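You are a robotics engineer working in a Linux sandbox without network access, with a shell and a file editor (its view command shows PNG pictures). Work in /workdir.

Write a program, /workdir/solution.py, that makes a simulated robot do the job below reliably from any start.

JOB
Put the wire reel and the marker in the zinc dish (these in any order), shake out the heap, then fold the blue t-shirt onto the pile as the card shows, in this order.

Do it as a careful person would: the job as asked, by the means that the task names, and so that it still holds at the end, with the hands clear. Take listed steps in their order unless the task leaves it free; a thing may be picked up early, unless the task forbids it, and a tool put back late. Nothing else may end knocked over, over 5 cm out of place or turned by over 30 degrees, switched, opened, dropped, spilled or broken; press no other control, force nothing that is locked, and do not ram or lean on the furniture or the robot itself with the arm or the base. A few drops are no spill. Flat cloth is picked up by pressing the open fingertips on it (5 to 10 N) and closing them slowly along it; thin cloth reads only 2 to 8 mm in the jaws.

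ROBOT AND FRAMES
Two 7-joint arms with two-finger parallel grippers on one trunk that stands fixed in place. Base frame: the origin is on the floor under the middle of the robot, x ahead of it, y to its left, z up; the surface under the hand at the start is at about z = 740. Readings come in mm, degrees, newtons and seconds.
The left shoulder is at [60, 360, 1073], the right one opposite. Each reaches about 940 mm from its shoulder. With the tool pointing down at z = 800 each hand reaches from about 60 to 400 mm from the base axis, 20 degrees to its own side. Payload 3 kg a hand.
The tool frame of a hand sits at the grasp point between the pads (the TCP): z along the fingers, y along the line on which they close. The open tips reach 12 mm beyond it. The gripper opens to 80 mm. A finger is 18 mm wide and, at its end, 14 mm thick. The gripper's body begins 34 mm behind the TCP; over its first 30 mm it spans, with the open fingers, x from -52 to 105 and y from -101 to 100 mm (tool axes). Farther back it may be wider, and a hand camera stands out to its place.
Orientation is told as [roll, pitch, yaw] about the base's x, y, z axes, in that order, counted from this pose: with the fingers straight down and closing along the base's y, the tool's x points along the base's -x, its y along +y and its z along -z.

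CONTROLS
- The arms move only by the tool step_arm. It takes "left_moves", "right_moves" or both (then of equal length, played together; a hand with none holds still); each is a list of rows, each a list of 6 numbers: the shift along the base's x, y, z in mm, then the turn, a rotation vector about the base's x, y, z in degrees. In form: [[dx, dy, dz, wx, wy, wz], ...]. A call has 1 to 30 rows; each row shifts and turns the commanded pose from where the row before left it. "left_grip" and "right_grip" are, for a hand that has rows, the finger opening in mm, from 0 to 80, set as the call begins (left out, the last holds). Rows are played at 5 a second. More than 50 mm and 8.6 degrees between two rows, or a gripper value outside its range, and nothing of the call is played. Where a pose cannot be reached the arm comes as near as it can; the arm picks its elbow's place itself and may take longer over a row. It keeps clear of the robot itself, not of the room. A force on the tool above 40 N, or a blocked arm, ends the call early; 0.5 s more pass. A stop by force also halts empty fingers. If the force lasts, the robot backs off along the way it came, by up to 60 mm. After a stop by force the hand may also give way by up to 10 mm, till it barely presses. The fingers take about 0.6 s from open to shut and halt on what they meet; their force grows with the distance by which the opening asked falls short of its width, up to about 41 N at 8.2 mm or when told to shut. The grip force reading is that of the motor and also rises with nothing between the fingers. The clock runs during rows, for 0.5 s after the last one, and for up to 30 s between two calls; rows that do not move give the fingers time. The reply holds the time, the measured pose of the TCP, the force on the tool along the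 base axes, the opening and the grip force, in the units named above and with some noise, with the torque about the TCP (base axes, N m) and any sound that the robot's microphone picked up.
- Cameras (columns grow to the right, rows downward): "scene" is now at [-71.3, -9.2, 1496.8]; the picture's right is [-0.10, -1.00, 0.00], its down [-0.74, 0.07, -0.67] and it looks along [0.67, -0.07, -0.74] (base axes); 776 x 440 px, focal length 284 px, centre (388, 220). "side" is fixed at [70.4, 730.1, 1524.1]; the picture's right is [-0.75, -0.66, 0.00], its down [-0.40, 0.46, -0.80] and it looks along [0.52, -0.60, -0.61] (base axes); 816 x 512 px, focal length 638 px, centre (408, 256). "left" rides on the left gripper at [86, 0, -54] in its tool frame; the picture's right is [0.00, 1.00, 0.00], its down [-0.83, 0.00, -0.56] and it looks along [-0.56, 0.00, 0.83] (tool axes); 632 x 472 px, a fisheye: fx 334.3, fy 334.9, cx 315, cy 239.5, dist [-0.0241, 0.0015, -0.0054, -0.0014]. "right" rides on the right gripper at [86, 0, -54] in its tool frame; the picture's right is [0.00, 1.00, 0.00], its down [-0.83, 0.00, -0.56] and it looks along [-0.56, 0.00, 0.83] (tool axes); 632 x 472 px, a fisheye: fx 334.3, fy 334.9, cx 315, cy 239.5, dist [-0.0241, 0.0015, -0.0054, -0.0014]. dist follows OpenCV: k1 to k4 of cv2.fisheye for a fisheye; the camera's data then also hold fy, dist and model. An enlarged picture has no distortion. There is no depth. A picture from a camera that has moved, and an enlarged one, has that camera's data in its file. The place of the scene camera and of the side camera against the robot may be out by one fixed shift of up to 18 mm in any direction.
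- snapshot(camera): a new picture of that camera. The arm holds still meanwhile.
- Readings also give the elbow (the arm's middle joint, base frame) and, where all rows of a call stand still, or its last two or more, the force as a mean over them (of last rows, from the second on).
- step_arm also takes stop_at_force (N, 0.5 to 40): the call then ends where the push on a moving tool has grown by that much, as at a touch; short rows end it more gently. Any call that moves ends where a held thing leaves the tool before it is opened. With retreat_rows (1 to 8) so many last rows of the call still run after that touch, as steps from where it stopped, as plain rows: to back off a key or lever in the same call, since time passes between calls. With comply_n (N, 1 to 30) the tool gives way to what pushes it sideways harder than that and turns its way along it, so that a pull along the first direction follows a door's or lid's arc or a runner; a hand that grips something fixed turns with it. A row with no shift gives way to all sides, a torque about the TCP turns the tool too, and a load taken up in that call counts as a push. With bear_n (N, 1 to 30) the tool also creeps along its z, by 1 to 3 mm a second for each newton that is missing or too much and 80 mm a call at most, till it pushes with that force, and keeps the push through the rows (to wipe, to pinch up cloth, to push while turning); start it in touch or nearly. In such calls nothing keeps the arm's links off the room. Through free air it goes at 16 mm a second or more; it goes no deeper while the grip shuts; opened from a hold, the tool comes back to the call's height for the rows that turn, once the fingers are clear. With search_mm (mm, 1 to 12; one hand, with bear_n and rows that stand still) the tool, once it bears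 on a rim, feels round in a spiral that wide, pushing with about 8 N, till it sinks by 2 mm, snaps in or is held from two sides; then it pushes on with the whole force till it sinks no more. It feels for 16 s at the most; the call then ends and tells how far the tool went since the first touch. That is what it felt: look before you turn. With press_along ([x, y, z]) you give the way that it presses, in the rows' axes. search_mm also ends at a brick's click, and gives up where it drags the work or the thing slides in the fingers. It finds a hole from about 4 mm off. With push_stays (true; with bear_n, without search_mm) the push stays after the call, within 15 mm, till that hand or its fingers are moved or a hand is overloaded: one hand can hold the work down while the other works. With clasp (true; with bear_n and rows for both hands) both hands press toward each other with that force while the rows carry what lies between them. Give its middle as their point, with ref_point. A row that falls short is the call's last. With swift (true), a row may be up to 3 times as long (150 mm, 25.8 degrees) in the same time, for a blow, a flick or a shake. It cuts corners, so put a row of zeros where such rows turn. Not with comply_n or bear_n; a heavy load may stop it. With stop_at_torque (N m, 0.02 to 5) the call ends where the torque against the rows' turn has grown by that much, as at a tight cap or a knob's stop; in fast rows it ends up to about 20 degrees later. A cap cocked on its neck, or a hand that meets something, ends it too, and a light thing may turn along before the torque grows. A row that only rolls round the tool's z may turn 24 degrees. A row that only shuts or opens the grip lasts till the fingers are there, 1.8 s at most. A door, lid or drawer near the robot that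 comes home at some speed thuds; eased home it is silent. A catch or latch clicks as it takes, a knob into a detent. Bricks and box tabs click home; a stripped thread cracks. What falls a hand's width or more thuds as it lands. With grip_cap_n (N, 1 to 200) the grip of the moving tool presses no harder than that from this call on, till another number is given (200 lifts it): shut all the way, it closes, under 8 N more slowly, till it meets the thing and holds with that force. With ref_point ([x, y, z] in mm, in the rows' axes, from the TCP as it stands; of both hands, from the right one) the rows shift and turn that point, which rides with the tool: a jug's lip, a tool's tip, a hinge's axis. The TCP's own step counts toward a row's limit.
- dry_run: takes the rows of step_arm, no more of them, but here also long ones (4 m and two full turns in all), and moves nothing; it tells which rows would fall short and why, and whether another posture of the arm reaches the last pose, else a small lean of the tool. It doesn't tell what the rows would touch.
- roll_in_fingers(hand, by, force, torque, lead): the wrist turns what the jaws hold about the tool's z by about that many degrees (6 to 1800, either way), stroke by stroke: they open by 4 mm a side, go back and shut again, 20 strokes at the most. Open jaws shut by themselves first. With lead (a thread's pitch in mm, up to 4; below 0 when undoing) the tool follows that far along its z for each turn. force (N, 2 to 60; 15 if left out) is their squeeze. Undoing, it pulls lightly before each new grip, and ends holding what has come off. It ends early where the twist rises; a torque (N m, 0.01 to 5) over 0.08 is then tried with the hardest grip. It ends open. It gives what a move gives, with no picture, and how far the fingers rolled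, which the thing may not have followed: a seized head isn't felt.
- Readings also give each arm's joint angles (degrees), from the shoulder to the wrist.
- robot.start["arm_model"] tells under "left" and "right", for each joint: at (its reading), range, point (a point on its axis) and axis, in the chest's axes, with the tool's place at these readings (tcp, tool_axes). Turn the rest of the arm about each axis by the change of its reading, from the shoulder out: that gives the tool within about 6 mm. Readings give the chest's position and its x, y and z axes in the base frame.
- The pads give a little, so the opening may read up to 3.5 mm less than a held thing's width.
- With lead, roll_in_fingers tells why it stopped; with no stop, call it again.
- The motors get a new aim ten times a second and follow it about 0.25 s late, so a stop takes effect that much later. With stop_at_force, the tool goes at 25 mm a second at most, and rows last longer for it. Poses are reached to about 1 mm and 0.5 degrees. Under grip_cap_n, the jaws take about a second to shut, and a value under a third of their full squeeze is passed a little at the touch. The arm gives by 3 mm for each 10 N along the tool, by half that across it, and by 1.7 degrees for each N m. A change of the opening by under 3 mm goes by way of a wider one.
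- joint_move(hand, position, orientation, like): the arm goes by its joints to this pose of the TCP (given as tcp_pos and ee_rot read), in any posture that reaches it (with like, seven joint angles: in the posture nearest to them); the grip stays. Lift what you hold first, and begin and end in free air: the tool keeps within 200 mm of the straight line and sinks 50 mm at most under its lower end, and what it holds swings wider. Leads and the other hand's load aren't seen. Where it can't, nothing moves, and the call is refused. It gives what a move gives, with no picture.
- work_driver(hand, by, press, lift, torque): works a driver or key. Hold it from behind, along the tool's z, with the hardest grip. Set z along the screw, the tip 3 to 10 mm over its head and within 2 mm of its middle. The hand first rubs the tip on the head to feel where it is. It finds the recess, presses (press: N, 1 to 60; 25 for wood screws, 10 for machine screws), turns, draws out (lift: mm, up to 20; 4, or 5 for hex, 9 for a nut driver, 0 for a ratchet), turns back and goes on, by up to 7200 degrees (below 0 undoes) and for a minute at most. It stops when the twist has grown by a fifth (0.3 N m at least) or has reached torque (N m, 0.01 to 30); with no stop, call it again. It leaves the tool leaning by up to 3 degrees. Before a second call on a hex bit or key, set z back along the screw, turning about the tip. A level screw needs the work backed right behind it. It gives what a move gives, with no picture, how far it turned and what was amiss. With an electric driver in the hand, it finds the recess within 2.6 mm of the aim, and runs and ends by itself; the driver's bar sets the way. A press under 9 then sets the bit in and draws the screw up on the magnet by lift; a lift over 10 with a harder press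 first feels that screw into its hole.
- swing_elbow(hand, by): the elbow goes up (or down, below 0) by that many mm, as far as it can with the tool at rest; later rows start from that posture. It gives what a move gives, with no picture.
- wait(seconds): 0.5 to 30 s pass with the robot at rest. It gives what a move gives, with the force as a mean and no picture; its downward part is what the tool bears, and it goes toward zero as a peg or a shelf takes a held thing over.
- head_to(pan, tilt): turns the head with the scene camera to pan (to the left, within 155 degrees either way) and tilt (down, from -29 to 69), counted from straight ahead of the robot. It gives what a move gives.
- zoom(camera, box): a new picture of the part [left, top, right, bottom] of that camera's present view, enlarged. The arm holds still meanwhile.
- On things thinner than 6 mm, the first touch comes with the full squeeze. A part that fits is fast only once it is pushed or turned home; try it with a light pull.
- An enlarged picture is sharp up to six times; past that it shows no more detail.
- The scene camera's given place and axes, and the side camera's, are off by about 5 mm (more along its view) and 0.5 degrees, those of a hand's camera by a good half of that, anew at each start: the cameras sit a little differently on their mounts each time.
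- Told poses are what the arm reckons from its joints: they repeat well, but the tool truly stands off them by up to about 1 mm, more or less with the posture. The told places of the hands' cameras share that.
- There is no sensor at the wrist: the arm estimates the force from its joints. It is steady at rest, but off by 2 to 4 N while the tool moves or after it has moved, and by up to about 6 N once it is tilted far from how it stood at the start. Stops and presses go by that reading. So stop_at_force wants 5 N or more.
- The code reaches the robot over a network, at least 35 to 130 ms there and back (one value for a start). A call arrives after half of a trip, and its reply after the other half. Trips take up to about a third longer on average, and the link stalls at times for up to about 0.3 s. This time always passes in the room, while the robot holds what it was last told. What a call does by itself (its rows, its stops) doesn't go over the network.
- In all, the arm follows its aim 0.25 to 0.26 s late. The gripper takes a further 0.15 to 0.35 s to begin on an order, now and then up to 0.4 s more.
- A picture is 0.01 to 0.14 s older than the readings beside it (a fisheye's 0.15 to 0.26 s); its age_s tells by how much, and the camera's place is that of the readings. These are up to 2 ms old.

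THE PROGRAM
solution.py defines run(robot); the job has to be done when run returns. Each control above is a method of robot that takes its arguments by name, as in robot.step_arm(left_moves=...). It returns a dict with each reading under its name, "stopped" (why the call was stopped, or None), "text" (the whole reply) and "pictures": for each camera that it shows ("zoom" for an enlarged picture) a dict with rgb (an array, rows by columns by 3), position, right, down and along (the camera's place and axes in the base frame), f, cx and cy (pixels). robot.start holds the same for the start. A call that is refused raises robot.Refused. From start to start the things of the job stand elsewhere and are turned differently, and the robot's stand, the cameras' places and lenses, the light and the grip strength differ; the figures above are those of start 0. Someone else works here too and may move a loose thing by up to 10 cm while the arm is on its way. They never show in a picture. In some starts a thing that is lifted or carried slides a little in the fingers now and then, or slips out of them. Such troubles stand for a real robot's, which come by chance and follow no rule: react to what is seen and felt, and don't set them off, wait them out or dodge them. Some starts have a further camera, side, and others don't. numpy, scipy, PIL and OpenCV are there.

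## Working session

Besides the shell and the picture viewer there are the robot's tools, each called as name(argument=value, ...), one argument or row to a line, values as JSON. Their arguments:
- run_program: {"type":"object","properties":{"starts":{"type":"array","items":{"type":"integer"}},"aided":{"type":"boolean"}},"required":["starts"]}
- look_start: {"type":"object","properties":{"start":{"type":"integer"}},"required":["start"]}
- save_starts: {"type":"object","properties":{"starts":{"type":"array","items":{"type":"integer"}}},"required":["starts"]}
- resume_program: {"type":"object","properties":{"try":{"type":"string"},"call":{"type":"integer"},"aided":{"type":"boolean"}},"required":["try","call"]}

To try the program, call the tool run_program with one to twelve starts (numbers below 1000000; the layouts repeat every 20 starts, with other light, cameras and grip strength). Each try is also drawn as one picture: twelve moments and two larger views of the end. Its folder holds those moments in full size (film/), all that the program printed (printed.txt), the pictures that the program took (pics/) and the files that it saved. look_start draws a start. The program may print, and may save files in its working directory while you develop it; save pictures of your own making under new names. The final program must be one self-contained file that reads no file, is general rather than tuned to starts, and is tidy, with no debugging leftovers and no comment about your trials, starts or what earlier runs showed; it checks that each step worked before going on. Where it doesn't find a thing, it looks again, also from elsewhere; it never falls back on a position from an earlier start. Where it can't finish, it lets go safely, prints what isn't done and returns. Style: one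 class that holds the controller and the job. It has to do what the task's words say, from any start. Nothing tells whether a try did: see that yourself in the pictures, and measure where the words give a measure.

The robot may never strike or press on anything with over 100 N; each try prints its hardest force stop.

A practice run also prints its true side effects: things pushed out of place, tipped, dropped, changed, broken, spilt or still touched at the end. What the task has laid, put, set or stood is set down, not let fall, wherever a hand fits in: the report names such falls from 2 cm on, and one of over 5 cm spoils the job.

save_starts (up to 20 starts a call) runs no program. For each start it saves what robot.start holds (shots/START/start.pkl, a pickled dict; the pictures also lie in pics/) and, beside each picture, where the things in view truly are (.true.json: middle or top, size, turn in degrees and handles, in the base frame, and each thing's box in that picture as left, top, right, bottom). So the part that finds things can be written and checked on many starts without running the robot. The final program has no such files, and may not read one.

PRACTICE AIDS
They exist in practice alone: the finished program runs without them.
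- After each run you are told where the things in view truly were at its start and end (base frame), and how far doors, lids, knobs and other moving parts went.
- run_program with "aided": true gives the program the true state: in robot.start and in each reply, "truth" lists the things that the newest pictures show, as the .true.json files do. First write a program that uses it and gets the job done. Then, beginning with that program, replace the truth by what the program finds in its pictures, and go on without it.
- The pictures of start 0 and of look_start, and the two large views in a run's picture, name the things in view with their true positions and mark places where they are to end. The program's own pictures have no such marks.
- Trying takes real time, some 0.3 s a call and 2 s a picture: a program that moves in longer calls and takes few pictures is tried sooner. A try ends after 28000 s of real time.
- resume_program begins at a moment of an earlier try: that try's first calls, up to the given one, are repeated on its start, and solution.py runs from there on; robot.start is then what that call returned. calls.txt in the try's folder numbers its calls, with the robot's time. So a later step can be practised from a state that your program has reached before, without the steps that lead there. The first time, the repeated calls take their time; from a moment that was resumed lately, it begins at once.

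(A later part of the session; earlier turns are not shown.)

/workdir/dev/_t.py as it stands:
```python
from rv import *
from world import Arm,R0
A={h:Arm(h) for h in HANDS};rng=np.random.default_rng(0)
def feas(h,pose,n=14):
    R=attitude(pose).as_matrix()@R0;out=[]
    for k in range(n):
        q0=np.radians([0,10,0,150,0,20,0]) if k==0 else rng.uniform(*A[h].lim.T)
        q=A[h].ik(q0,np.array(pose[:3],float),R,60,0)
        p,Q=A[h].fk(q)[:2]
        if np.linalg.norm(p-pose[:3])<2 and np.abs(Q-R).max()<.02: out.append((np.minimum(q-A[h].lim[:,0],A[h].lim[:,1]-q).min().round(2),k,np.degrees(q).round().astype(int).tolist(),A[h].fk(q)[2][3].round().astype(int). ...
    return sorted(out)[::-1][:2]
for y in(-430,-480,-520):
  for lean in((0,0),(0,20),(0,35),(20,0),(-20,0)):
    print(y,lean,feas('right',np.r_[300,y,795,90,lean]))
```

```bash
cd /workdir/dev; cat p/e_fold.py p/z_debug.py expE.py; cat var.py; cat t.sh
```

```text
    # ---- folding ----

    def turn_over(self, frame, moves, closing):
        """Pinches the shirt at a place (u, v) for each hand, carries it over in an arc to a second place and sets it down."""
        ends = {hand: place(frame, move) for hand, move in moves.items()}
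        poses = {hand: self.aim(hand, start, TABLE, self.yaw_for(hand, start, frame[2] + closing)) for hand, (start, _) in ends.items()}
        if not self.pinch(poses, self.fold_opening):
            self.let_go(moves)
            return False
        arcs = {}
        for hand, (start, goal) in ends.items():
            height = 0.36 * np.linalg.norm(goal - start)
            arcs[hand] = [self.aim(hand, start + (goal - start) * (1 - np.cos(t)) / 2, TABLE + 20 + height * np.sin(t) ** 0.8)
                          for t in np.linspace(0, 3.1415, 9)[1:]]
            arcs[hand][-1][2] = TABLE + 8 + self.tip_drop(arcs[hand][-1], 10)
        self.carry(arcs, 70)
        self.let_go(moves, self.fold_opening - 6)
        return True

    @staticmethod
    def widths(mask, frame, side):
        """For places down the shirt, their v and how far out the cloth reaches there on one side."""
        spots = np.stack(np.meshgrid(side * np.arange(0, 420, 2.), np.arange(50, SHIRT_LENGTH, 10.)), -1)
        covered = lookup(mask.astype(float), place(frame, spots)) > 0.5
        return spots[:, 0, 1], (covered * np.abs(spots[..., 0])).max(1)

    def fold_sides(self, frame):
        """Folds in the corners of the hem and the sleeves, then whatever still sticks out."""
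        def inward(hand, u, v):
            return np.array([(u, v), (FOLDED_WIDTH - self.slack - u, v)]) * [SIDE[hand], 1]

        for step in self.script:
            mask, moves = self.look(), {}
            for hand, at_v in step.items():
                v, u = self.widths(mask, frame, SIDE[hand])
                at = np.argmax((u - 0.6 * np.abs(v - at_v)) * (v < 340)) if at_v < 300 else np.abs(v - at_v).argmin()
                if u[at] > FOLDED_WIDTH / 2 + 18:
                    moves[hand] = inward(hand, u[at] - 14, v[at])
            P('   fold', *moves.values())
            if moves:
                self.turn_over(frame, moves, self.fold_closing)
        for _ in range(self.tucks):
            mask, moves = self.look(), {}
            for hand in HANDS:
                v, u = self.widths(mask, frame, SIDE[hand])
                P('   widths', hand, u[::4])
                if u.max() > FOLDED_WIDTH / 2 + 18:
                    at = np.argmax(ndimage.gaussian_filter1d(u, 1.5))
                    moves[hand] = inward(hand, u[at] - 12, min(v[at], self.hem_v))
            if not moves:
                return
            for hand, move in moves.items():
                self.turn_over(frame, {hand: move}, self.fold_closing)

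    def fold_hem(self, frame):
        """Folds the hem up to the shoulders. Gives how long the packet then is."""
        spots = unplace(frame, GRID[self.look()])
        hem = np.percentile(spots[np.abs(spots[:, 0]) < 110, 1], 99) - 12
        self.turn_over(frame, {hand: [(92 * SIDE[hand], hem), (92 * SIDE[hand], 2 * FOLDED_LENGTH - 10 - hem)] for hand in HANDS}, 0)
        spots = unplace(frame, GRID[self.look(TABLE + 10)])
        P('   packet', hem, spots.min(0), spots.max(0))
        return np.percentile(spots[np.abs(spots[:, 0]) < 110, 1], 99.5)

    # ---- the pile ----

    def measure_pile(self, z=PILE_TOP - 3):
        """Notes where the pile is, as seen from straight above it."""
        for height in (1200, 1260):
            blueness = self.top_view([self.peek('right', self.pile[0], height)], z)[1]
            found = find_pile(blueness * (GRID[..., 1] < self.lane - FOLDED_WIDTH / 2 - 20))
            if found:
                P('   pile', *found)
                self.pile = found
                return found[0]
        raise Failed('the pile is not in sight')

    def shove(self, y, **options):
        """Moves the right hand across to y against the pile, going on where the pile's rocking stops it."""
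        for _ in range(8):
            if self.move({'right': [self.pose('right') + [0, y - self.pose('right')[1], 0, 0, 0, 0]]}, 10, **options):
                return
            if options:
                self.stand(['right'], 4, **options)

    def pull_pile(self, y):
        """Slides the pile toward the middle of the table under the fingertips, till both hands reach it."""
        for _ in range(6):
            middle = self.measure_pile()
            if middle[1] > y - 25:
                return
            pose = self.aim('right', middle + [10, 0], PILE_TOP + 24, 0, (-20, 0))
            self.move({'right': [pose + [0, 0, 120, 0, 0, 0], pose]}, 100, 70)
            self.stand(['right'], 8, bear_n=18, press_along=[0, 0, -1])
            self.shove(y + 8, bear_n=18, press_along=[0, 0, -1])
            self.pile = (self.pose('right')[:2] + middle) / 2, *self.pile[1:]
            self.move({'right': [self.raised('right', 120)]})
        raise Failed('the pile could not be pulled into reach')

    def push_pile(self, y, z):
        """Pushes the pile back to its place by its side."""
        for _ in range(6):
            middle = self.measure_pile(z)
            if middle[1] < y + 15:
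                return
            pose = self.aim('right', middle + [10, PILE_SIZE[1] / 2 + 38], TABLE + 16, 90, (0, -30))
            self.move({'right': [pose + [0, 0, 190, 0, 0, 0], pose + [0, 0, 30, 0, 0, 0]]}, 100, 78)
            self.move({'right': [pose]}, 15)
            self.shove(pose[1] + y - middle[1] - 17)
            self.pile = middle + [0, min(0, self.pose('right')[1] - pose[1] + 20)], *self.pile[1:]
            self.move({'right': [self.pose('right') + [0, 30, up, 0, 0, 0] for up in (0, 150)]})
        raise Failed('the pile is not back in its place')

    def onto_pile(self, frame, length):
        """Takes the packet by its fold and lays it over on the pile, collar first."""
        turn = wrap(-frame[2], 180)
        if not self.pinch_mirrored(frame, (92, length - 8), 0, turn, 50):
            return False
        near, y, x = box(*self.pile)[:, 0].min(), self.pile[0][1], self.pose('left')[0]
        self.sweep(184, [(x - 10, frame[1], 850, -turn), (x - 80, frame[1], 1020, 0), (x - 170, frame[1], PILE_TOP + length + 50, 0)], 70)
        self.lay(length, near + length + 35, near + 20, y, surface=PILE_TOP, hover=26)
        return True


import time
LOG=open('log.txt','w',buffering=1)
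def P(*a): print(*[np.round(x).astype(int).tolist() if isinstance(x,np.ndarray) else round(x,2) if isinstance(x,float) else x for x in a],file=LOG)
class Spy:
    def __init__(s,robot): s.r=robot;s.start=robot.start;s.Refused=robot.Refused;s.t0=time.time();s.n=0;s.truth=robot.start.get('truth');s.last=None;s.cap=4200
    def __getattr__(s,name):
        def f(**k):
            import sys
            fr=sys._getframe(1);st=[]
            while fr and len(st)<3:
                if fr.f_code.co_name not in('call','move','stand','snapshot','<listcomp>','<dictcomp>','run','<module>','_run_code','_run_module_as_main'): st.append(fr.f_code.co_name)
                fr=fr.f_back
            if time.time()-s.t0>s.cap: raise TimeoutError
            o=getattr(s.r,name)(**k);s.n+=1
            hs=[h for h in HANDS if h+'_moves' in k or k.get('hand')==h];I=lambda v:','.join('%d'%round(x) for x in v)
            P(f"#{s.n} t{o.get('time_s',0):.1f}|{time.time()-s.t0:.0f} {'<'.join(st[:2])} {name if name!='step_arm' else len(k[hs[0]+'_moves'])} {k.get('camera','')}",*[f"{h[0]}:{I(o[h+'_tcp_pos'])} F{I(o[h+'_wrist_force'])} w{o[h+'_gripper_width']} r[{I(o[h+'_ee_rot'])}] q[{I(o[h+'_joint angles'])}]" for h in hs])
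            ex=[l for l in o['text'].split('\n') if l and not l.startswith(('time_s','left_','right_','chest','head','left joints','right joints','stops so far'))]
            if ex and name not in('snapshot','zoom'): P('     !',' / '.join(ex)[:330])
            if 'truth' in o:
                s.truth=o['truth'];t=s.thing('blue t-shirt')
                if t and name in('snapshot','zoom'):
                    line='     shirt %s top %d open %.2f'%(' '.join(I(c) for c in t['own_corners']+[t['neck']]),t['top_z'],t['lies_open'])
                    if line!=s.last: P(line)
                    s.last=line
            return o
        return f
    def thing(s,n):
        T=[t for t in s.truth or [] if t['name']==n]
        return max(T,key=lambda t:t.get('centre',[0,0,0])[2]) if T else None
def setup(j,k):
    j.first=HANDS[k%2];j.rounds=4;j.turns=8;j.fold_opening=36;j.slack=6;j.hem_v=640;j.tucks=1
    j.holdings=[[(200,0)],[(170,0)],[(215,0)],[(140,0)],[(250,0)],[(200,25)]][(k+k//6)%6]
    j.fold_closing=(0,90)[k//2%2]
    j.script=[[dict(left=640),dict(right=640),dict(left=230),dict(right=230)],[dict(left=640),dict(right=640,left=200),dict(right=200)],[dict(left=230,right=640),dict(left=640,right=230)]][k%3]
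    P('VAR',j.first,j.holdings,j.fold_closing,j.script)
def run(robot):
    r=Spy(robot);j=Job(r);st=KEY[tuple(robot.start['left_tcp_pos'])]
    setup(j,[1,7,15,17,0,8,2,3,5,10,18,4].index(st))
    try:
        j.survey(j.clear_table())
        F=j.shake_out();P('FLAT',F)
        j.fold_sides(F);L=j.fold_hem(F);r.cap+=600
        y=j.measure_pile()[1];j.pull_pile(j.lane-370 if j.lane>-30 else -410)
        j.onto_pile(F,L);j.look();j.push_pile(y,795);j.rest()
    except Failed as e: P('FAILED',e)
    except TimeoutError: P('TIMEOUT')
KEY= {(499.0, 249.5, 1030.7): 0, (448.8, 271.8, 1087.0): 1, (506.9, 331.6, 1101.9): 2, (578.4, 385.8, 1023.1): 3, (621.3, 205.2, 1084.7): 4, (569.3, 308.7, 1121.0): 5, (551.1, 327.9, 1031.9): 6, (590.7, 363.0, 1112.5): 7, (521.2, 212.9, 1087.5): 8, (564.7, 184.4, 1059.9): 9, (568.5, 273.9, 1030.2): 10, (495.1, 258.2, 1093.9): 11, (565.1, 378.1, 1040.4): 12, (547.4, 276.5, 1068.7): 13, (500.9, 292.4, 1021.1): 14, (509.6, 236.5, 1030.5): 15, (647.3, 192.9, 1052.0): 16, (559.5, 334.2, 1101.4): 17, (486.9, 206.3, 1089.3): 18, (493.7, 294.0, 1099.3): 19}
#!/bin/bash
cd /workdir/dev; (echo "from rv import *"; cat) > /workdir/dev/_t.py; OMP_NUM_THREADS=1 python3 _t.py
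```

```bash
cd /workdir/dev; cat rv.py dig.py; ls sim; cat sim/world.py; cat sim/u2.py sim/ex.py sim/run1.py
```

```text
"""pictures of a real run by call number"""
import sys,re,glob;sys.path.insert(0,'/workdir/dev/sim');sys.path.insert(0,'/workdir/dev')
from ex import *
from cam import load as _load
def ld(p):
    c=_load(p)
    if 'dist' in c: c['dist']=np.array(c['dist'])
    return c
class Run:
    def __init__(s,n,st=None):
        s.d=f'/workdir/runs/{n:03d}_start{st}' if st is not None else '/workdir/runs/'+n;s.L=open(s.d+'/log.txt').read().split('\n');s.snap={};s.truth={};cnt={};t=None;s.st=st
        for i,l in enumerate(s.L):
            m=re.match(r'#(\d+) \S+ (\S*) snapshot (\w+)',l)
            if m:
                P=[p for p in sorted(glob.glob(f'{s.d}/pics/*_{m[3]}.png')) if '/000_' not in p];k=cnt.get(m[3],0);cnt[m[3]]=k+1
                if k<len(P): s.snap[int(m[1])]=(m[2],m[3],P[k])
                if s.L[i+1].startswith('     shirt'): t=np.array([x.split(',') for x in s.L[i+1].split()[1:6]],float)
                s.truth[int(m[1])]=t
    def looks(s): return [k for k,v in s.snap.items() if v[0].startswith('overlook<look') and v[1]=='right']
    def pics(s,k): return [ld(s.snap[j][2]) for j in ((k-1,k) if s.snap[k][0].startswith('overlook') else (k,))]
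    def top(s,k,z=743): return Job.top_view(s.pics(k),z)
    def img(s,k,x=(200,960),y=(-450,450),scale=1,z=743,marks=True,pts=()):
        c,b=s.top(k,z);c=c*(135/np.median(c[(abs(b)<.1)&(c[...,0]>5),0]));im=(255*np.clip(c[:,:,::-1]/200.,0,1)**.62).astype(np.uint8)
        a,b_=to_cells([x[0],y[0]]).astype(int),to_cells([x[1],y[1]]).astype(int);im=np.ascontiguousarray(im[a[0]:b_[0],a[1]:b_[1]][::-1,::-1]);im=cv2.resize(im,None,fx=scale,fy=scale,interpolation=cv2.INTER_CUBIC if scale>1 else cv2.INTER_AREA)
        f=lambda p:(int((y[1]-p[1])/CELL*scale),int((x[1]-p[0])/CELL*scale))
        if marks and s.truth[k] is not None:
            for p,col in zip(s.truth[k],[(0,255,0)]*2+[(0,255,255)]*2+[(0,0,255)]): cv2.circle(im,f(p),2,col,-1)
        for p in pts: cv2.drawMarker(im,f(p),(255,0,255),0,7,1)
        cv2.putText(im,f'{s.st}#{k}',(2,12),0,.45,(0,0,0),1);return im
def out(ims,cols,name='a'): cv2.imwrite(f'/workdir/dev/out/{name}.png',sheet(ims,cols))
import re,sys
for s in sys.argv[2:]:
    L=open(f'/workdir/runs/{sys.argv[1]}_start{s}/log.txt').read().split('\n');print('==',s,L[0][4:40]);t='';o=''
    for l in L[1:]:
        m=re.match(r'#(\d+) t([\d.]+)\|(\d+) (\S+) (\S+)',l)
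        if m:
            t=f'#{m[1]}|{m[3]}';w=re.findall(r' w([\d.]+)',l)
            if m[4].startswith(('take_lowest','grab_heap','pinch')) and m[5]=='1' and float(w[0])<30 : o+=' w'+'/'.join(w)
            continue
        if l.startswith('   lowest'): x=re.findall(r'-?[\d.]+',l);o+=f' low{x[3]}({float(x[4]):.0f})'
        elif l.startswith('   diagonal'): x=l.split();o+=f' D{float(x[1]):.0f}/{int(x[2])//1000}'
        elif l.startswith('   fits'): x=re.sub(r', ',',',l).split();o+=f'\n {t} A{int(x[1])//1000} p{x[2]} c{x[4]}{x[5]} h{x[8]} b{x[10]}{x[11]}'
        elif l.startswith('     !'): o+=' !'+re.sub(r'the readings.*|; the comm.*|stopped in row|the ','',l[7:])[:40]
        elif not l.startswith(('     shirt','   thing','   sag')): o+=' '+l.strip().replace(', ',',')[:110]
    print(o[1:])
c1.py
cloth.py
e1.py
e2.py
ex.py
f1.py
f2.py
f3.py
heap0.npy
heap1.npy
heap10.npy
heap11.npy
heap2.npy
heap3.npy
heap4.npy
heap5.npy
heap6.npy
heap7.npy
jit.py
k1.py
log.txt
run1.py
s1.py
t1.py
t2.py
u1.py
u2.py
vs.sh
world.py
"""Stand-in for the robot: same calls, rough physics."""
import numpy as np,cv2,json,pickle,os,sys
from scipy.spatial.transform import Rotation as Rot
from cloth import *
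sys.path.insert(0,'/workdir/dev')
from cam import project
R0=np.diag([-1.,1,-1]);HS=('left','right');TICK=24*DT
def rv(v): return cv2.Rodrigues(np.asarray(v,float))[0]
def vr(R): return Rot.from_matrix(R).as_rotvec()
def rz(a): return rv([0,0,np.radians(a)])
MODEL=pickle.load(open('/workdir/shots/3/start.pkl','rb'))['arm_model']
class Arm:
    def __init__(s,h):
        m=MODEL[h];s.at=np.radians(m['at']);s.pt=np.array(m['point'])+[0,0,1073];s.ax=np.array(m['axis']);s.ax/=np.linalg.norm(s.ax,axis=1)[:,None]
        s.tcp=np.array(m['tcp'])+[0,0,1073];s.R=Rot.from_matrix(np.array(m['tool_axes']).T).as_matrix();s.lim=np.radians(m['range'])
    def fk(s,q):
        R=np.eye(3);t=np.zeros(3);P=[];A=[]
        for p,a,d in zip(s.pt,s.ax,q-s.at):
            w=R@p+t;P.append(w);A.append(R@a);R=R@rv(a*d);t=w-R@p
        return R@s.tcp+t,R@s.R,np.array(P),np.array(A)
    def ik(s,q,p,R,n=25,pull=.03):
        q=q.copy();home=np.radians([0,-10,0,120,0,66,0])
        for k in range(n):
            t,Q,P,A=s.fk(q);e=np.r_[p-t,vr(R@Q.T)*300]
            if k>2 and abs(e).max()<.2: break
            J=np.r_[np.cross(A,t-P).T,A.T*300]
            for _ in range(2):
                Ji=J.T@np.linalg.inv(J@J.T+np.eye(6)*(60+np.linalg.norm(e)*30));d=Ji@e
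                if k<2:
                    u=(q-s.lim.mean(1))/(np.ptp(s.lim,axis=1)/2)
                    d+=(np.eye(7)-Ji@J)@((home-q)*[1,1,1,0,.5,0,.2]*pull-u**9*.5)
                out=(q+d<s.lim[:,0])|(q+d>s.lim[:,1])
                if not out.any(): break
                J[:,out]=0
            q=np.clip(q+d*min(1,.3/abs(d).max()),s.lim[:,0],s.lim[:,1])
        return q
def quad(o,a,b,col,step=60):
    o,a,b=[np.array(v,float) for v in(o,a,b)];n,m=[max(1,int(np.linalg.norm(v)/step)) for v in(a,b)]
    P=(o+np.linspace(0,1,n+1)[:,None,None]*a+np.linspace(0,1,m+1)[None,:,None]*b).reshape(-1,3)
    i=(np.arange(n)[:,None]*(m+1)+np.arange(m)).ravel();T=np.r_[np.c_[i,i+1,i+m+1],np.c_[i+1,i+m+2,i+m+1]]
    N=np.cross(a,b);sh=.6+.4*abs(N[2])/np.linalg.norm(N)
    return P,T,np.tile([*(np.array(col)*sh),0],(len(P),1))
def cube(c,h,R,col,step=60):
    M=[]
    for k in range(3):
        a,b,n=[R[:,(k+j)%3]*h[(k+j)%3] for j in range(3)]
        M+=[quad(c-a-b+n*e,2*a,2*b,col,step) for e in(1,-1)]
    return M
def tube(a,b,r,col,cap=1):
    a,b=np.array(a,float),np.array(b,float);d=b-a;L=np.linalg.norm(d);d/=L;u=np.cross(d,[.3,.5,.81]);u/=np.linalg.norm(u);v=np.cross(d,u)
    pr=[(-r*cap,0),(-.7*r*cap,.7*r)]+[(x,r) for x in np.linspace(0,L,5)]+[(L+.7*r*cap,.7*r),(L+r*cap,0)];t=np.linspace(0,2*np.pi,17)
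    P=np.concatenate([a+d*x+q*(np.cos(t)[:,None]*u+np.sin(t)[:,None]*v) for x,q in pr]);i=(np.arange(8)[:,None]*17+np.arange(16)).ravel()
    return P,np.r_[np.c_[i,i+1,i+17],np.c_[i+1,i+18,i+17]],np.tile([*col,0.],(len(P),1))
def join(M):
    o=np.cumsum([0]+[len(m[0]) for m in M])
    return np.concatenate([m[0] for m in M]),np.concatenate([m[1]+k for m,k in zip(M,o)]),np.concatenate([m[2] for m in M])
BLUE=(66,72,84)
TEX=np.zeros((700,800,3),np.uint8);TEX[:]=BLUE;cv2.ellipse(TEX,(400,175),(17,27),0,0,360,(215,135,35),-1);cv2.putText(TEX,'METAL SHOP',(330,240),0,.75,(205,200,195),4)
class Refused(Exception): pass
class Robot:
    Refused=Refused
    def __init__(s,start,aided=False,out=None,flat=None,slip=0,c=13):
        s.rng=g=np.random.default_rng(start);s.aided=aided;s.out=out;s.k=0;s.t=0;s.slip=slip;s.notes=[]
        d=pickle.load(open(f'/workdir/shots/{start%20}/start.pkl','rb'));tr={t['name']:t for t in json.load(open(f'/workdir/shots/{start%20}/pics/000_scene.true.json'))['things']}
        s.off=off={0:-100,8:-100,9:-100,16:-100,18:-100,4:-200}.get(start%20,0)
        s.arm={h:Arm(h) for h in HS};s.q={h:np.radians(d[h+'_joint angles']) for h in HS}
        s.p={};s.R={}
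        for h in HS: s.p[h],s.R[h]=s.arm[h].fk(s.q[h])[:2]
        s.w={h:80. for h in HS};s.want=dict(s.w);s.pin={h:None for h in HS};s.held={h:None for h in HS};s.F={h:np.zeros(3) for h in HS};s.closing={h:None for h in HS}
        s.pan,s.tilt=d['head pan, tilt'];s.f=g.uniform(264,361);s.gain=g.uniform(.75,1.2)*g.uniform(.95,1.05,3)
        v=g.normal(size=3);s.err={'scene':(v/np.linalg.norm(v)*g.uniform(0,18)+g.normal(0,3,3),rv(g.normal(0,.005,3)))}
        for h in HS: s.err[h]=(g.normal(0,1.6,3),rv(g.normal(0,.003,3)))
        s.obj={n:dict(p=np.array(tr.get(n,{'centre':p})['centre'],float),R=rz(tr.get(n,{'yaw':80})['yaw']),h=np.array(hh)) for n,p,hh in(('wire reel',[400,170+off,754],[24,24,14]),('marker',[420,-290+off,749],[55,9,9]))}
        s.pile=np.array([g.uniform(451,473),g.uniform(-576,-552)+off,760]);s.pR=rz(g.uniform(-1,2));s.dish=np.array([763,-525+off,744.])
        s.c=C=Cloth(c=c);C.keep=0;C.cmax=.06;C.mu=.45;s.awake=0
        s.fixed=[box([640,-110+off,700],[400,640,42]),box(s.pile,[186,143,21],s.pR),box([640,-800+off,1000],[600,50,500]),box([1110,0,1000],[50,1200,600]),box([-40,0,700],[200,600,42]),box([640,900+off,700],[400,330,42]),box([677,470+off,760],[85,85,30])]
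        if flat is not None:
            x,y,a,face=flat;C.P[:,:3]=np.c_[340-C.UV[:,1],-C.UV[:,0]*face,C.P[:,2]*0]@rz(a).T+[x,y,742.1]
        else: s.heap(start,np.array(tr['blue t-shirt']['centre'][:2]))
        C.O[:]=C.P;normals(C.P,C.N,C.n,C.T,C.TU,len(C.T))
        o=off;M=[quad([240,-750+o,740],[800,0,0],[0,1280,0],(150,110,89),40),quad([1060,-750+o,0],[0,2500,0],[0,0,2500],(215,150,130)),quad([-500,-752+o,0],[1560,0,0],[0,0,2500],(190,130,112)),quad([-500,-750+o,0],[1560,0,0],[0,2500,0],(70,62,58),100),
           quad([-300,-520,740],[460,0,0],[0,1040,0],(62,60,58)),quad([240,530+o,740],[800,0,0],[0,1200,0],(100,93,88)),quad([840,-700+o,742],[0,390,0],[120,0,280],(235,220,190)),quad([400,594+o,750],[320,0,0],[0,240,0],(225,170,90))]
        for k in range(4): M.append(quad([840+52+6,-400+o-k*85,742+135],[0,45,0],[25,0,60],(66,74,90)))
        M+=cube(np.array([677,470+o,760]),[85,85,30],rz(20),(190,70,60))+cube(s.dish-[0,0,2],[67,82,2],np.eye(3),(140,135,130))
        for a in(1,-1): M+=cube(s.dish+[a*66,0,10],[1,82,12],np.eye(3),(150,145,140))+cube(s.dish+[0,a*81,10],[67,1,12],np.eye(3),(150,145,140))
        M+=cube(s.pile+[8,0,-10],[180,143,10],s.pR,BLUE)+cube(s.pile+[-9,0,9],[177,143,9.5],s.pR,BLUE)
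        P,T,A=quad(s.pile+s.pR@[-186,143,19],s.pR@[354,0,0],s.pR@[0,-286,0],BLUE,20);L=(P-s.pile)@s.pR;M.append((P,T,np.c_[-L[:,1],186-L[:,0],L[:,0]*0+1,L[:,0]*0+1]))
        s.room=join(M);s.start=s.reply();s.start['arm_model']=MODEL;s.start['pictures']={c:s.picture(c) for c in('scene',)+HS}
    def heap(s,start,xy):
        C=s.c;f=f'/workdir/dev/sim/heap{start%40}.npy'
        if not os.path.exists(f):
            g=np.random.default_rng(start%40);C.P[:,:3]=np.c_[C.UV[:,0],C.UV[:,1],C.P[:,2]*0+1400];p=np.argsort(np.linalg.norm(C.UV-C.UV[g.integers(C.n)],axis=1))[:4]
            C.P[:,:2]-=C.P[p,:2].mean(0);C.O[:]=C.P;B=box([0,0,700],[900,900,42]);a=C.P[p,:3].copy();C.damp=1-4*DT;ph=g.uniform(0,7,2)
            for k in range(230): z=max(0,k-70)/160;C.advance(24,B,p,a+[40*np.sin(z*9+ph[0])*min(1,z*5),40*np.sin(z*7+ph[1])*min(1,z*5),400-990*z] if k else a+[0,0,0]) if k else C.P.__iadd__(np.array([0,0,400,0],f32)) is None or C.O.__iadd__(np.array([0,0,400,0],f32))
            for k in range(30): C.advance(24,B)
            P=C.P[:,:3].copy();P[:,:2]-=(P[:,:2].max(0)+P[:,:2].min(0))/2;P[:,:2]*=np.minimum(1,220/np.ptp(P[:,:2],axis=0));P[:,2]=742+(P[:,2]-742)*140/(P[:,2].max()-742);np.save(f,P);C.damp=1-.8*DT
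        C.P[:,:3]=np.load(f)+[*xy,0]
    def under(s,p,cloth=True):
        z=740 if 240<p[0]<1040 or p[0]<160 else 0
        L=(p-s.pile)@s.pR
        if abs(L[0])<190 and abs(L[1])<147: z=779
        if cloth:
            m=(np.hypot(*(s.c.P[:,:2]-p[:2]).T)<20)&(s.c.P[:,2]<p[2]+10);z+=min(14,m.sum()/6.4*2)
        return z
    def floor(s,h,p,R):
        """lowest height of the TCP"""
        w=s.w[h]/2;tips=np.array([[a*9,b*(w+e),12] for a in(1,-1) for b in(1,-1) for e in(0,10)]+[[a,b,-34] for a in(-40,40) for b in(-100,100)]+[[105,0,-54]])@R.T
        t=tips[tips[:,2].argmin()];return s.under(p+t*[1,0,0])-t[2]
    def tick(s,pose):
        C=s.c;B=list(s.fixed);pins=[];tg=[]
        for h in HS:
            p0=s.p[h]
            if h in pose: s.p[h],s.R[h]=pose[h]
            p,R=s.p[h],s.R[h];s.fingers(h)
            if s.held[h]: n,lp,lR=s.held[h];s.obj[n].update(p=p+R@lp,R=R@lR)
            if s.awake<=0 and h in pose and np.linalg.norm(C.P[:,:3]-p,axis=1).min()<15 and s.want[h]<s.w[h]: s.awake=1
            if s.pin[h] is not None:
                i,a,b,t0=s.pin[h];f=min(1,(s.t-t0)/.6);pins.append(i);tg.append((a+(b-a)*f)@R.T+p);s.awake=1.2
                if s.slip and p[2]>830 and s.rng.random()<s.slip*TICK: s.pin[h]=None;s.w[h]=0;s.slipped=True;s.notes.append(f'slip {h} {s.t:.0f}')
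            elif p[2]>790:
                for e in(1,-1): B.append(box(p0+R@[0,e*(s.w[h]/2+9),-14],[10,9,22],R,.3,(p-p0)/24))
            B.append(box(p0+R@[0,0,-80],[34,100,42],R,.3,(p-p0)/24))
        if s.awake>0:
            C.advance(24,np.concatenate(B),np.concatenate(pins) if pins else None,np.concatenate(tg) if pins else None)
            if C.speed/DT<60: s.awake-=TICK
            else: s.awake-=TICK/3
        s.t+=TICK
        for h in HS: s.F[h]=np.zeros(3)
        if len(pins)==2:
            d=s.p['left']-s.p['right'];L=np.linalg.norm(d);G=np.linalg.norm(C.UV[pins[0]][:,None]-C.UV[pins[1]],axis=2).min();D=np.linalg.norm(tg[0][:,None]-tg[1],axis=2).min()
            F=max(0,D-G*1.01-3)*.35;s.F={'left':-d/L*F,'right':d/L*F}
            if F>35: h=HS[s.rng.integers(2)];s.pin[h]=None;s.w[h]=0;s.notes.append(f'torn out {h} {s.t:.0f}')
    def fingers(s,h):
        w,want,p,R,C=s.w[h],s.want[h],s.p[h],s.R[h],s.c
        if want>w+.5:
            if s.pin[h] is not None and want>8: s.pin[h]=None;s.awake=1.2
            if s.held[h]:
                o=s.obj[s.held[h][0]];z=(744 if abs(o['p']-s.dish)[:2].max()<70 else 740)+o['h'][2];s.notes.append(f"set {s.held[h][0]} fall {o['p'][2]-z:.0f}");o['p'][2]=z;s.held[h]=None
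            s.w[h]=min(want,w+130*TICK);s.closing[h]=None
        elif want<w-.01:
            if s.closing[h] is None:
                s.closing[h]=0
                for n,o in s.obj.items():
                    L=(o['p']-p)@R
                    if abs(L[0])<o['h'][0]*.8 and abs(L[1])<w/2 and abs(L[2])<20: L[1]=0;s.held[h]=(n,L,R.T@o['R']);s.closing[h]=o['h'][1]*2-1
                if want<8 and not s.held[h] and s.pin[h] is None:
                    L=(C.P[:,:3].astype(float)-p)@R;press=p[2]<s.floor(h,p,R)+3
                    if press:
                        up=R.T@[0,0,1];ax=np.cross([0,1,0],up);ax/=np.linalg.norm(ax);hh=(L-[0,0,12])@up;m=(abs((L-[0,0,12])@ax)<12)&(abs(L[:,1])<w/2+7)&(hh<45)
                    else: m=(abs(L[:,0])<12)&(abs(L[:,1])<w/2+3)&(L[:,2]<14)&(L[:,2]>-34)
                    i=np.nonzero(m)[0]
                    if len(i):
                        a=L[i];b=a.copy()
                        if press:
                            hh=np.clip(hh[i]-hh[i].min(),0,14);y=a[:,1];lo,hi=y.min(),y.max();tent=np.minimum(y-lo if lo<-w/2+10 else 99,hi-y if hi>w/2-10 else 99)+0*y
                            if tent.min()<90: b[:,1]=y*.15+np.sign(y)*hh*.7;b+=up*(tent*.8)[:,None]
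                            else: i=i[:0]
                        else: b[:,1]=(a[:,1]-a[:,1].mean())*min(1,10/(np.ptp(a[:,1])+.1))
                    if len(i): s.pin[h]=(i,a,b,s.t);s.closing[h]=min(9,2+len(i)*.12)
< truncated lines 234-236 >
...   """path: per row (duration, {hand:(p,R)})"""
        hs=list(path[0][1]);K={h:[(s.p[h],s.R[h])]+[r[1][h] for r in path] for h in hs};T=np.r_[0,np.cumsum([r[0] for r in path])]
        V={h:[vr(b[1]@a[1].T) for a,b in zip(K[h],K[h][1:])] for h in hs};F0={h:np.linalg.norm(s.F[h]) for h in hs};why=None;t=0;end=T[-1]+.65
        while t<end:
            t+=TICK;pose={}
            u=np.interp(t-np.linspace(.08,.42,9),T,np.arange(len(T)))
            for h in hs:
                k=np.minimum(u.astype(int),len(T)-2);p=np.mean([K[h][j][0]+(K[h][j+1][0]-K[h][j][0])*(x-j) for j,x in zip(k,u)],0);x=u.mean();j=min(int(x),len(T)-2);R=rv(V[h][j]*(x-j))@K[h][j][1]
                if why: p,R=s.p[h],s.R[h]
                elif p[2]<860:
                    z=s.floor(h,p,R)
                    if bear: p[2]=max(z,s.p[h][2]-(0 if s.want[h]<s.w[h] and s.pin[h] is not None else 16*TICK))
                    elif p[2]<z-(stop or 40)*.3 and p[2]<s.p[h][2]+1e-3 and s.pin[h] is None or p[2]<z-22:
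                        why=f'stopped ({h} hand): touch';end=t+.5;p[2]=z+1
                        if not stop: s.notes.append(f'HIT {h} {s.t:.0f} {p.round()}')
                pose[h]=(p,R)
            s.tick(pose)
            if not why and any(np.linalg.norm(s.F[h])-F0[h]>(stop or 40) for h in hs): why='stopped: force';end=t+.5
            if getattr(s,'slipped',0) and not why: why='stopped: the held thing left the tool';end=t+.5
            s.slipped=False
            if t>=end and any(abs(s.w[h]-max(s.want[h],s.closing[h] or 0))>.1 for h in hs) and t<T[-1]+1.8: end=t+.1
        for h in hs:
            if s.p[h][2]<860 and s.p[h][2]<s.floor(h,s.p[h],s.R[h])+.5: s.F[h][2]+=7
            if why or bear: s.q[h]=s.arm[h].ik(s.q[h],s.p[h],s.R[h])
        return why
    def rows(s,k,dry=False):
        hs=[h for h in HS if k.get(h+'_moves') is not None];M={h:np.array(k[h+'_moves'],float) for h in hs};n=len(M[hs[0]]);f=3 if k.get('swift') else 1
        if not 1<=n<=30 or any(len(m)!=n for m in M.values()): raise Refused('rows')
        if not dry and any(np.linalg.norm(m[:,:3],axis=1).max()>50*f or np.linalg.norm(m[:,3:],axis=1).max()>8.6*f for m in M.values()): raise Refused('row too long')
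        if k.get('swift') and k.get('bear_n'): raise Refused('swift with bear')
        cur={h:(s.p[h],s.R[h]) for h in hs};q=dict(s.q);path=[];short={}
        for r in range(n):
            pose={};T=.2
            for h in hs:
                m=M[h][r];cur[h]=(cur[h][0]+m[:3],rv(np.radians(m[3:]))@cur[h][1]);pose[h]=cur[h]
                if m.any():
                    q1=s.arm[h].ik(q[h],*cur[h]);T=max(T,abs(q1-q[h]).max()/1.7);q[h]=q1;p,R=s.arm[h].fk(q1)[:2]
                    e=np.linalg.norm(p-cur[h][0])
                    if e>3: short[h]=f'{h} hand out of reach: row {r+1} short by {e:.0f} mm at {cur[h][0].round()} q{np.degrees(q1).round()}';pose[h]=(p,R)
                    if k.get('stop_at_force'): T=max(T,np.linalg.norm(m[:3])/25)
                elif path: pose[h]=path[-1][1][h]
            path.append((T,pose))
        return hs,path,q,list(short.values())
    def step_arm(s,**k):
        hs,path,q,short=s.rows(k);s.q=q
        for h in hs:
            g=k.get(h+'_grip')
            if g is not None:
                if not 0<=g<=80: raise Refused('grip')
                s.want[h]=g
                if s.pin[h] is None and not s.held[h]: s.closing[h]=None
        s.notes+=short
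        return s.reply(s.play(path,k.get('stop_at_force'),bool(k.get('bear_n'))),'\n'.join(short))
    def dry_run(s,**k): return dict(stopped=None,pictures={},text='\n'.join(s.rows(k,True)[3]))
    def joint_move(s,hand,position,orientation,like=None):
        a=s.arm[hand];R=Rot.from_euler('xyz',orientation,degrees=True).as_matrix()@R0;q0=s.q[hand];q=a.ik(q0 if like is None else np.radians(like),np.array(position,float),R,100,0)
        if np.linalg.norm(a.fk(q)[0]-position)>3: raise Refused('unreachable')
        n=int(abs(q-q0).max()/.2)+2;s.q[hand]=q
        return s.reply(s.play([(.2,{hand:a.fk(q0+(q-q0)*(k+1)/n)[:2]}) for k in range(n)]))
    def swing_elbow(s,hand,by): return s.wait(1)
    def wait(s,seconds):
        for _ in range(int(seconds/TICK)): s.tick({})
        return s.reply()
    def head_to(s,pan,tilt): s.pan,s.tilt=pan,tilt;return s.wait(1.3)
    def bare(s): return {k:v for k,v in s.wait(.08).items() if k in('stopped','text','truth')}
    def snapshot(s,camera): o=s.bare();o['pictures']={camera:s.picture(camera)};return o
    def zoom(s,camera,box): o=s.bare();o['pictures']={'zoom':s.picture(camera,box)};return o
    def reply(s,why=None,text=''):
        o=dict(stopped=why,text=text+('\n'+why if why else ''),time_s=round(s.t,1),pictures={});o['head pan, tilt']=[s.pan,s.tilt];o['chest position']=[0,0,1073.];o['chest axes']=np.eye(3).tolist()
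        for h in HS:
            o.update({h+'_tcp_pos':s.p[h].round(1).tolist(),h+'_ee_rot':Rot.from_matrix(s.R[h]@R0).as_euler('xyz',degrees=True).round(1).tolist(),h+'_wrist_force':(s.F[h]+s.rng.normal(0,1,3)).round(1).tolist(),h+'_gripper_width':round(float(s.w[h]),1),h+'_gripper_force':30.*(s.want[h]<s.w[h]),h+'_joint angles':np.degrees(s.q[h]).round(1).tolist(),h+'_elbow':s.arm[h].fk(s.q[h])[2][3].round().tolist()})
        if s.aided:
            pt=lambda u,v:s.at(u,v).round().tolist();P=s.c.P
            o['truth']=[dict(name=n,centre=b['p'].tolist(),yaw=np.degrees(np.arctan2(b['R'][1,0],b['R'][0,0]))) for n,b in s.obj.items()]+[dict(name='odds dish',top=s.dish.tolist()),dict(name='folded blue t-shirt',centre=(s.pile+[0,0,9]).tolist(),yaw=-90+np.degrees(vr(s.pR)[2])),
                dict(name='blue t-shirt',centre=P[:,:3].mean(0).round().tolist(),own_corners=[pt(-245,680),pt(245,680),pt(350,215),pt(-350,215)],neck=pt(0,22),top_z=float(P[:,2].max().round()),lies_open=0)]
        return o
    def at(s,u,v): return s.c.P[np.hypot(s.c.UV[:,0]-u,s.c.UV[:,1]-v).argmin(),:3].astype(float)
    def camera(s,name):
        if name=='scene':
            a,t=np.radians([s.tilt-13.5,s.tilt]);Z=rz(s.pan)
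            return dict(position=[-164,0,1561.3]+Z@[114*np.cos(a),0,-114*np.sin(a)],right=Z@[0,-1,0],down=Z@[-np.sin(t),0,-np.cos(t)],along=Z@[np.cos(t),0,-np.sin(t)],f=s.f,cx=388.,cy=220.),(440,776)
        R=s.R[name]
        return dict(position=s.p[name]+R@[86,0,-54],right=R@[0,1,0],down=R@[-.8256,0,-.5643],along=R@[-.5643,0,.8256],f=334.3,fy=334.9,cx=315.,cy=239.5,dist=np.array([-.0241,.0015,-.0054,-.0014]),model='fisheye'),(472,632)
    def meshes(s,arms=True):
        C=s.c;M=[s.room]
        for n,o in s.obj.items(): M+=[tube(o['p']-o['R'][:,2]*14,o['p']+o['R'][:,2]*14,24,(215,95,30),0)] if n=='wire reel' else [tube(o['p']-o['R'][:,0]*55,o['p']+o['R'][:,0]*55,9,(215,170,30),0)]
        for h in HS*arms:
            p,R=s.p[h],s.R[h];P=s.arm[h].fk(s.q[h])[2];W=(225,218,212)
            M+=[tube(P[0]-[0,0,300],P[0],75,W),tube(P[0],P[2],66,W),tube(P[2],P[3],72,W),tube(P[3],P[4],56,W),tube(P[4],p-R[:,2]*210,50,W),tube(p-R[:,2]*210,p-R[:,2]*135,42,W)]+cube(p+R@[0,0,-72],[28,98,30],R,W,25)
            for e in(1,-1): M+=cube(p+R@[0,e*(s.w[h]/2+7),-2],[9,7,14],R,(45,42,42),10)+cube(p+R@[0,e*(s.w[h]/2+12),-29],[9,9,13],R,W,10)
        return M
    def render(s,c,shape,arms=True):
        C=s.c;Q=C.P[C.T,:3];n=np.cross(Q[:,1]-Q[:,0],Q[:,2]-Q[:,0]);front=((c['position']-Q[:,0])*n).sum(1)<0
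        N=C.N[C.T,:3];sh=.55+.55*abs(N@[-.45,.2,.87]);A=np.concatenate([C.UV[C.T,:2],sh[...,None],np.broadcast_to(np.where(front,1,2)[:,None,None],(len(Q),3,1))],2)
        P,T,A=join(s.meshes(arms)+[(Q.reshape(-1,3),np.arange(len(Q)*3).reshape(-1,3),A.reshape(-1,4))])
        d=P-c['position'];r=np.linalg.norm(d,axis=1);z=d@c['along'];S=np.zeros((len(P),4),f32);S[:,:2]=np.clip(project(c,P),-3000,4000);S[:,2]=np.where((z>r*.28)&(r>20),1000/r,-1)
        O=np.zeros((*shape,4),f32);O[...,:3]=(170,128,112);raster(S,A.astype(f32),np.ascontiguousarray(T,i32),len(T),np.zeros(shape,f32),O,shape[1],shape[0])
        im=O[...,:3].copy();m=O[...,3]>.5;o=O[m]
        im[m]=np.where(o[:,3:]<1.5,TEX[np.clip(o[:,1],0,699).astype(int),np.clip(o[:,0]+400,0,799).astype(int)],BLUE)*o[:,2:3]
        return im
    def picture(s,name,box=None):
        c,shape=s.camera(name)
        if box is not None:
            from cam import rays
            b=np.array(box,float).reshape(2,2)
            if name!='scene':
                r=rays(c,b);b=np.c_[r@c['right'],r@c['down']]/(r@c['along'])[:,None];c={k:v for k,v in c.items() if k not in('fy','dist','model')}
            else: b=(b-[c['cx'],c['cy']])/c['f']
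            f=min(shape[1]/np.ptp(b[:,0]),shape[1]/np.ptp(b[:,1]));shape=tuple(int(np.ptp(b[:,k])*f) for k in(1,0));c.update(f=f,cx=-b[0,0]*f,cy=-b[0,1]*f)
        dp,dR=s.err[name];t=dict(c);Bs=np.stack([c['right'],c['down'],c['along']],1);t['right'],t['down'],t['along']=(Bs@dR).T;t['position']=c['position']+(dp if name=='scene' else Bs@dp)
        im=cv2.GaussianBlur(s.render(t,shape),(0,0),.7)*s.gain+s.rng.normal(0,2,(*shape,3));c['rgb']=np.clip(im,0,255).astype(np.uint8);c['age_s']=.1;s.k+=1
        if s.out: cv2.imwrite(f'{s.out}/{s.k:03d}_{name}.jpg',c['rgb'][:,:,::-1])
        return c
    def view(s,at=None,half=480,n=420,side=False):
        at=np.array([600,-130+s.off,740.]) if at is None else np.array(at,float)
        c=dict(position=at+[0,0,6000],right=np.array([0,-1.,0]),down=np.array([-1.,0,0]),along=np.array([0,0,-1.]),f=6000*n/2/half,cx=n*.65,cy=n/2)
        if side: c.update(position=at+[-3000,0,1500],down=np.array([-.447,0,-.894]),along=np.array([.894,0,-.447]),f=3354*n/2/half)
        return s.render(c,(n,int(n*1.3)),False).clip(0,255).astype(np.uint8)[:,:,::-1].copy()
    def score(s):
        L=(s.c.P[:,:3]-s.pile)@s.pR;lo,hi=L.min(0),L.max(0);N=s.c.N[np.hypot(s.c.UV[:,0],s.c.UV[:,1]-200)<40,2].mean()
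        return dict(far=round(hi[0]-186),near=round(-186-lo[0]),left=round(hi[1]-143),right=round(-143-lo[1]),top=round(hi[2]-19),printup=round(-float(N),1),neck=((s.at(0,22)-s.pile)@s.pR)[:2].round().tolist(),indish=[bool(abs(o['p']-s.dish)[:2].max()<60) for o in s.obj.values()])
from ex import *
ims=[];V=int(os.environ.get('V',0))
def setup(j,st):
    j.first=HANDS[st%2];j.holdings=[(170,15),(200,0)];j.rounds=4;j.turns=6;j.fold_opening=36;j.fold_closing=0;j.slack=6;j.sleeve_v=230;j.hem_v=640;j.tucks=2;j.pull_lean=20;j.pull_n=18;j.pull_step=15
for st in map(int,sys.argv[2:]):
    t0=time.time();r=Robot(st,c=18,flat=eval(os.environ.get('FLAT','None')));j=clear(r);j.robot=T=Trace(r,V);setup(j,st);row=[]
    look=j.look
    def spy(*a):
        m=look(*a)
        if (not a or a[0]==750) and (r.t>10 or 'FLAT' in os.environ): row.append(edges(r,170))
        return m
    j.look=spy
    try:
        F=j.shake_out();print(st,F,round(r.t));r.c.keep=4;r.c.cmax=.3
        j.fold_sides(F);L=j.fold_hem(F)
        d=j.lane-350-r.pile[1];r.pile[1]+=d;r.fixed[1]=box_(r.pile,[186,143,21],r.pR);j.pile=(r.pile[:2]-[12,0],np.array([345,275]),0)
        P_=r.room[0];m=(P_[:,0]<670)&(P_[:,2]>739)&(P_[:,2]<780)&(np.arange(len(P_))>len(P_)-900)&(P_[:,1]<-300+r.off)&(P_[:,0]>250);P_[m,1]+=d
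        j.onto_pile(F,L);r.wait(1);row.append(edges(r,170));print(r.score(),r.t)
    except Failed as e: print(st,'FAILED',e,round(r.t))
    ims+=(row[-12:]+[row[0]*0]*12)[:6 if len(row)<7 else 12];print(round(time.time()-t0),'s')
cv2.imwrite(f'/workdir/dev/out/a{sys.argv[1]}.png',sheet(T.film[:36],9) if V else sheet(ims,6))
if SV: cv2.imwrite('/workdir/dev/out/sv.png',sheet(SV[:24],12))
import sys,os,time,copy
sys.path.insert(0,'/workdir/dev/sim');from world import *
from sheet import sheet
def loadjob(parts=None):
    import glob
    src=''.join(open(f).read() for f in sorted(glob.glob('/workdir/dev/p/[a-y]_*.py')))
    g={'__name__':'job','P':lambda *a:print(*[np.round(x).astype(int).tolist() if isinstance(x,np.ndarray) else round(x,1) if isinstance(x,float) else x for x in a])};open('/tmp/job_all.py','w').write(src);exec(compile(src,'/tmp/job_all.py','exec'),g);return g
box_=box;G=loadjob();globals().update({k:v for k,v in G.items() if k not in('project','__name__','__builtins__')})
def disp(im): return np.ascontiguousarray(im[::-1,::-1])
def px(p): c=to_cells(p);return (int(GRID.shape[1]-1-c[1]),int(GRID.shape[0]-1-c[0]))
def edges(r,n=300):
    """top view with the true boundary drawn: red top edge, green hem, yellow sleeve ends"""
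    im=r.view(at=(600,r.off*.5-60,740),half=440,n=n);P=r.c.P;U=r.c.UV
    f=lambda p:(int(n*.65-(p[1]-r.off*.5+60)*n/880),int(n/2-(p[0]-600)*n/880))
    for uv,col in[((76,0),(0,0,255)),((216,70),(255,0,255)),((369,188),(0,255,255)),((280,312),(0,160,160)),((245,680),(0,255,0))]:
        for s in(1,-1): cv2.circle(im,f(r.at(s*uv[0],uv[1])),3,col,-1)
    return im
def clear(r):
    for o in r.obj.values(): o['p']=r.dish+[0,0,10]
    j=Job(r);j.lane=min(0,max(-70,r.pile[1]+140+515));j.taken|=(GRID[...,1]<r.pile[1]+152)&(GRID[...,0]<680)|(GRID[...,1]<-330+r.off)&(GRID[...,0]>850);return j
class Trace:
    """prints calls and keeps a film"""
    def __init__(s,r,verbose=1): s.r=r;s.start=r.start;s.Refused=Refused;s.v=verbose;s.film=[];s.n=0
    def __getattr__(s,name):
        def f(**k):
            r=s.r;n0=len(r.notes);o=getattr(r,name)(**k);s.n+=1;fr=sys._getframe(1);st=[]
            while fr and len(st)<2:
                if fr.f_code.co_name not in('call','move','carry','stand','snapshot','<listcomp>','<dictcomp>','<module>'): st.append(fr.f_code.co_name)
                fr=fr.f_back
            hs=[h for h in HS if h+'_moves' in k];I=lambda v:','.join('%d'%round(x) for x in v)
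            if hs and (s.v or len(r.notes)>n0):
                print(f'#{s.n} {r.t:.0f} {"<".join(st)}',*[f"{h[0]}:{I(r.p[h])}"+(f" [{I(r.c.UV[r.pin[h][0],:2].mean(0))}]" if r.pin[h] is not None else '') for h in hs],*r.notes[n0:][:2])
            if hs and s.v:
                c=dict(position=np.array([1040,420,1560.]),f=150,cx=100,cy=100);c['along']=unit([420,-30,1120]-c['position']);c['right']=unit(np.cross(c['along'],[0,0,1]));c['down']=np.cross(c['along'],c['right'])
                im=r.render(c,(200,200)).clip(0,255).astype(np.uint8)[:,:,::-1].copy();cv2.putText(im,str(s.n),(3,14),0,.5,(0,255,0),1);s.film.append(im)
            return o
        return f
SV=[];_sv=G['side_view']
def side_view_spy(picture,top,width=210.):
    P_,m,seen=_sv(picture,top,width);im=(255*(sample(picture,P_)[0][:,:,::-1]/255.)**.65).astype(np.uint8).copy()
    cv2.drawContours(im,cv2.findContours(m.astype(np.uint8),0,1)[0],-1,(0,255,0),1)
    SV.append(cv2.resize(im,None,fx=.6,fy=.6));return P_,m,seen
G['side_view']=side_view_spy
# runs /workdir/solution.py on the stand-in
import sys,os;sys.path.insert(0,'/workdir/dev/sim');from world import *
st=int(sys.argv[1]);os.makedirs(f'/tmp/r{st}',exist_ok=True);os.chdir(f'/tmp/r{st}');g={'__name__':'x'};exec(compile(open('/workdir/solution.py').read(),'/workdir/solution.py','exec'),g)
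r=Robot(st,aided=True,c=18)
if 'KEY' in g: g['KEY'][tuple(r.start['left_tcp_pos'])]=st
g['run'](r);print(st,r.t,r.notes,r.score())
```

```bash
cd /workdir; ls; ls tries 2>/dev/null | head -80; nproc; free -g
```

```text
__pycache__
dev
pics
runs
shots
solution.py
start0
2
               total        used        free      shared  buff/cache   available
Mem:               3           0           3           0           0           3
Swap:              0           0           0
```

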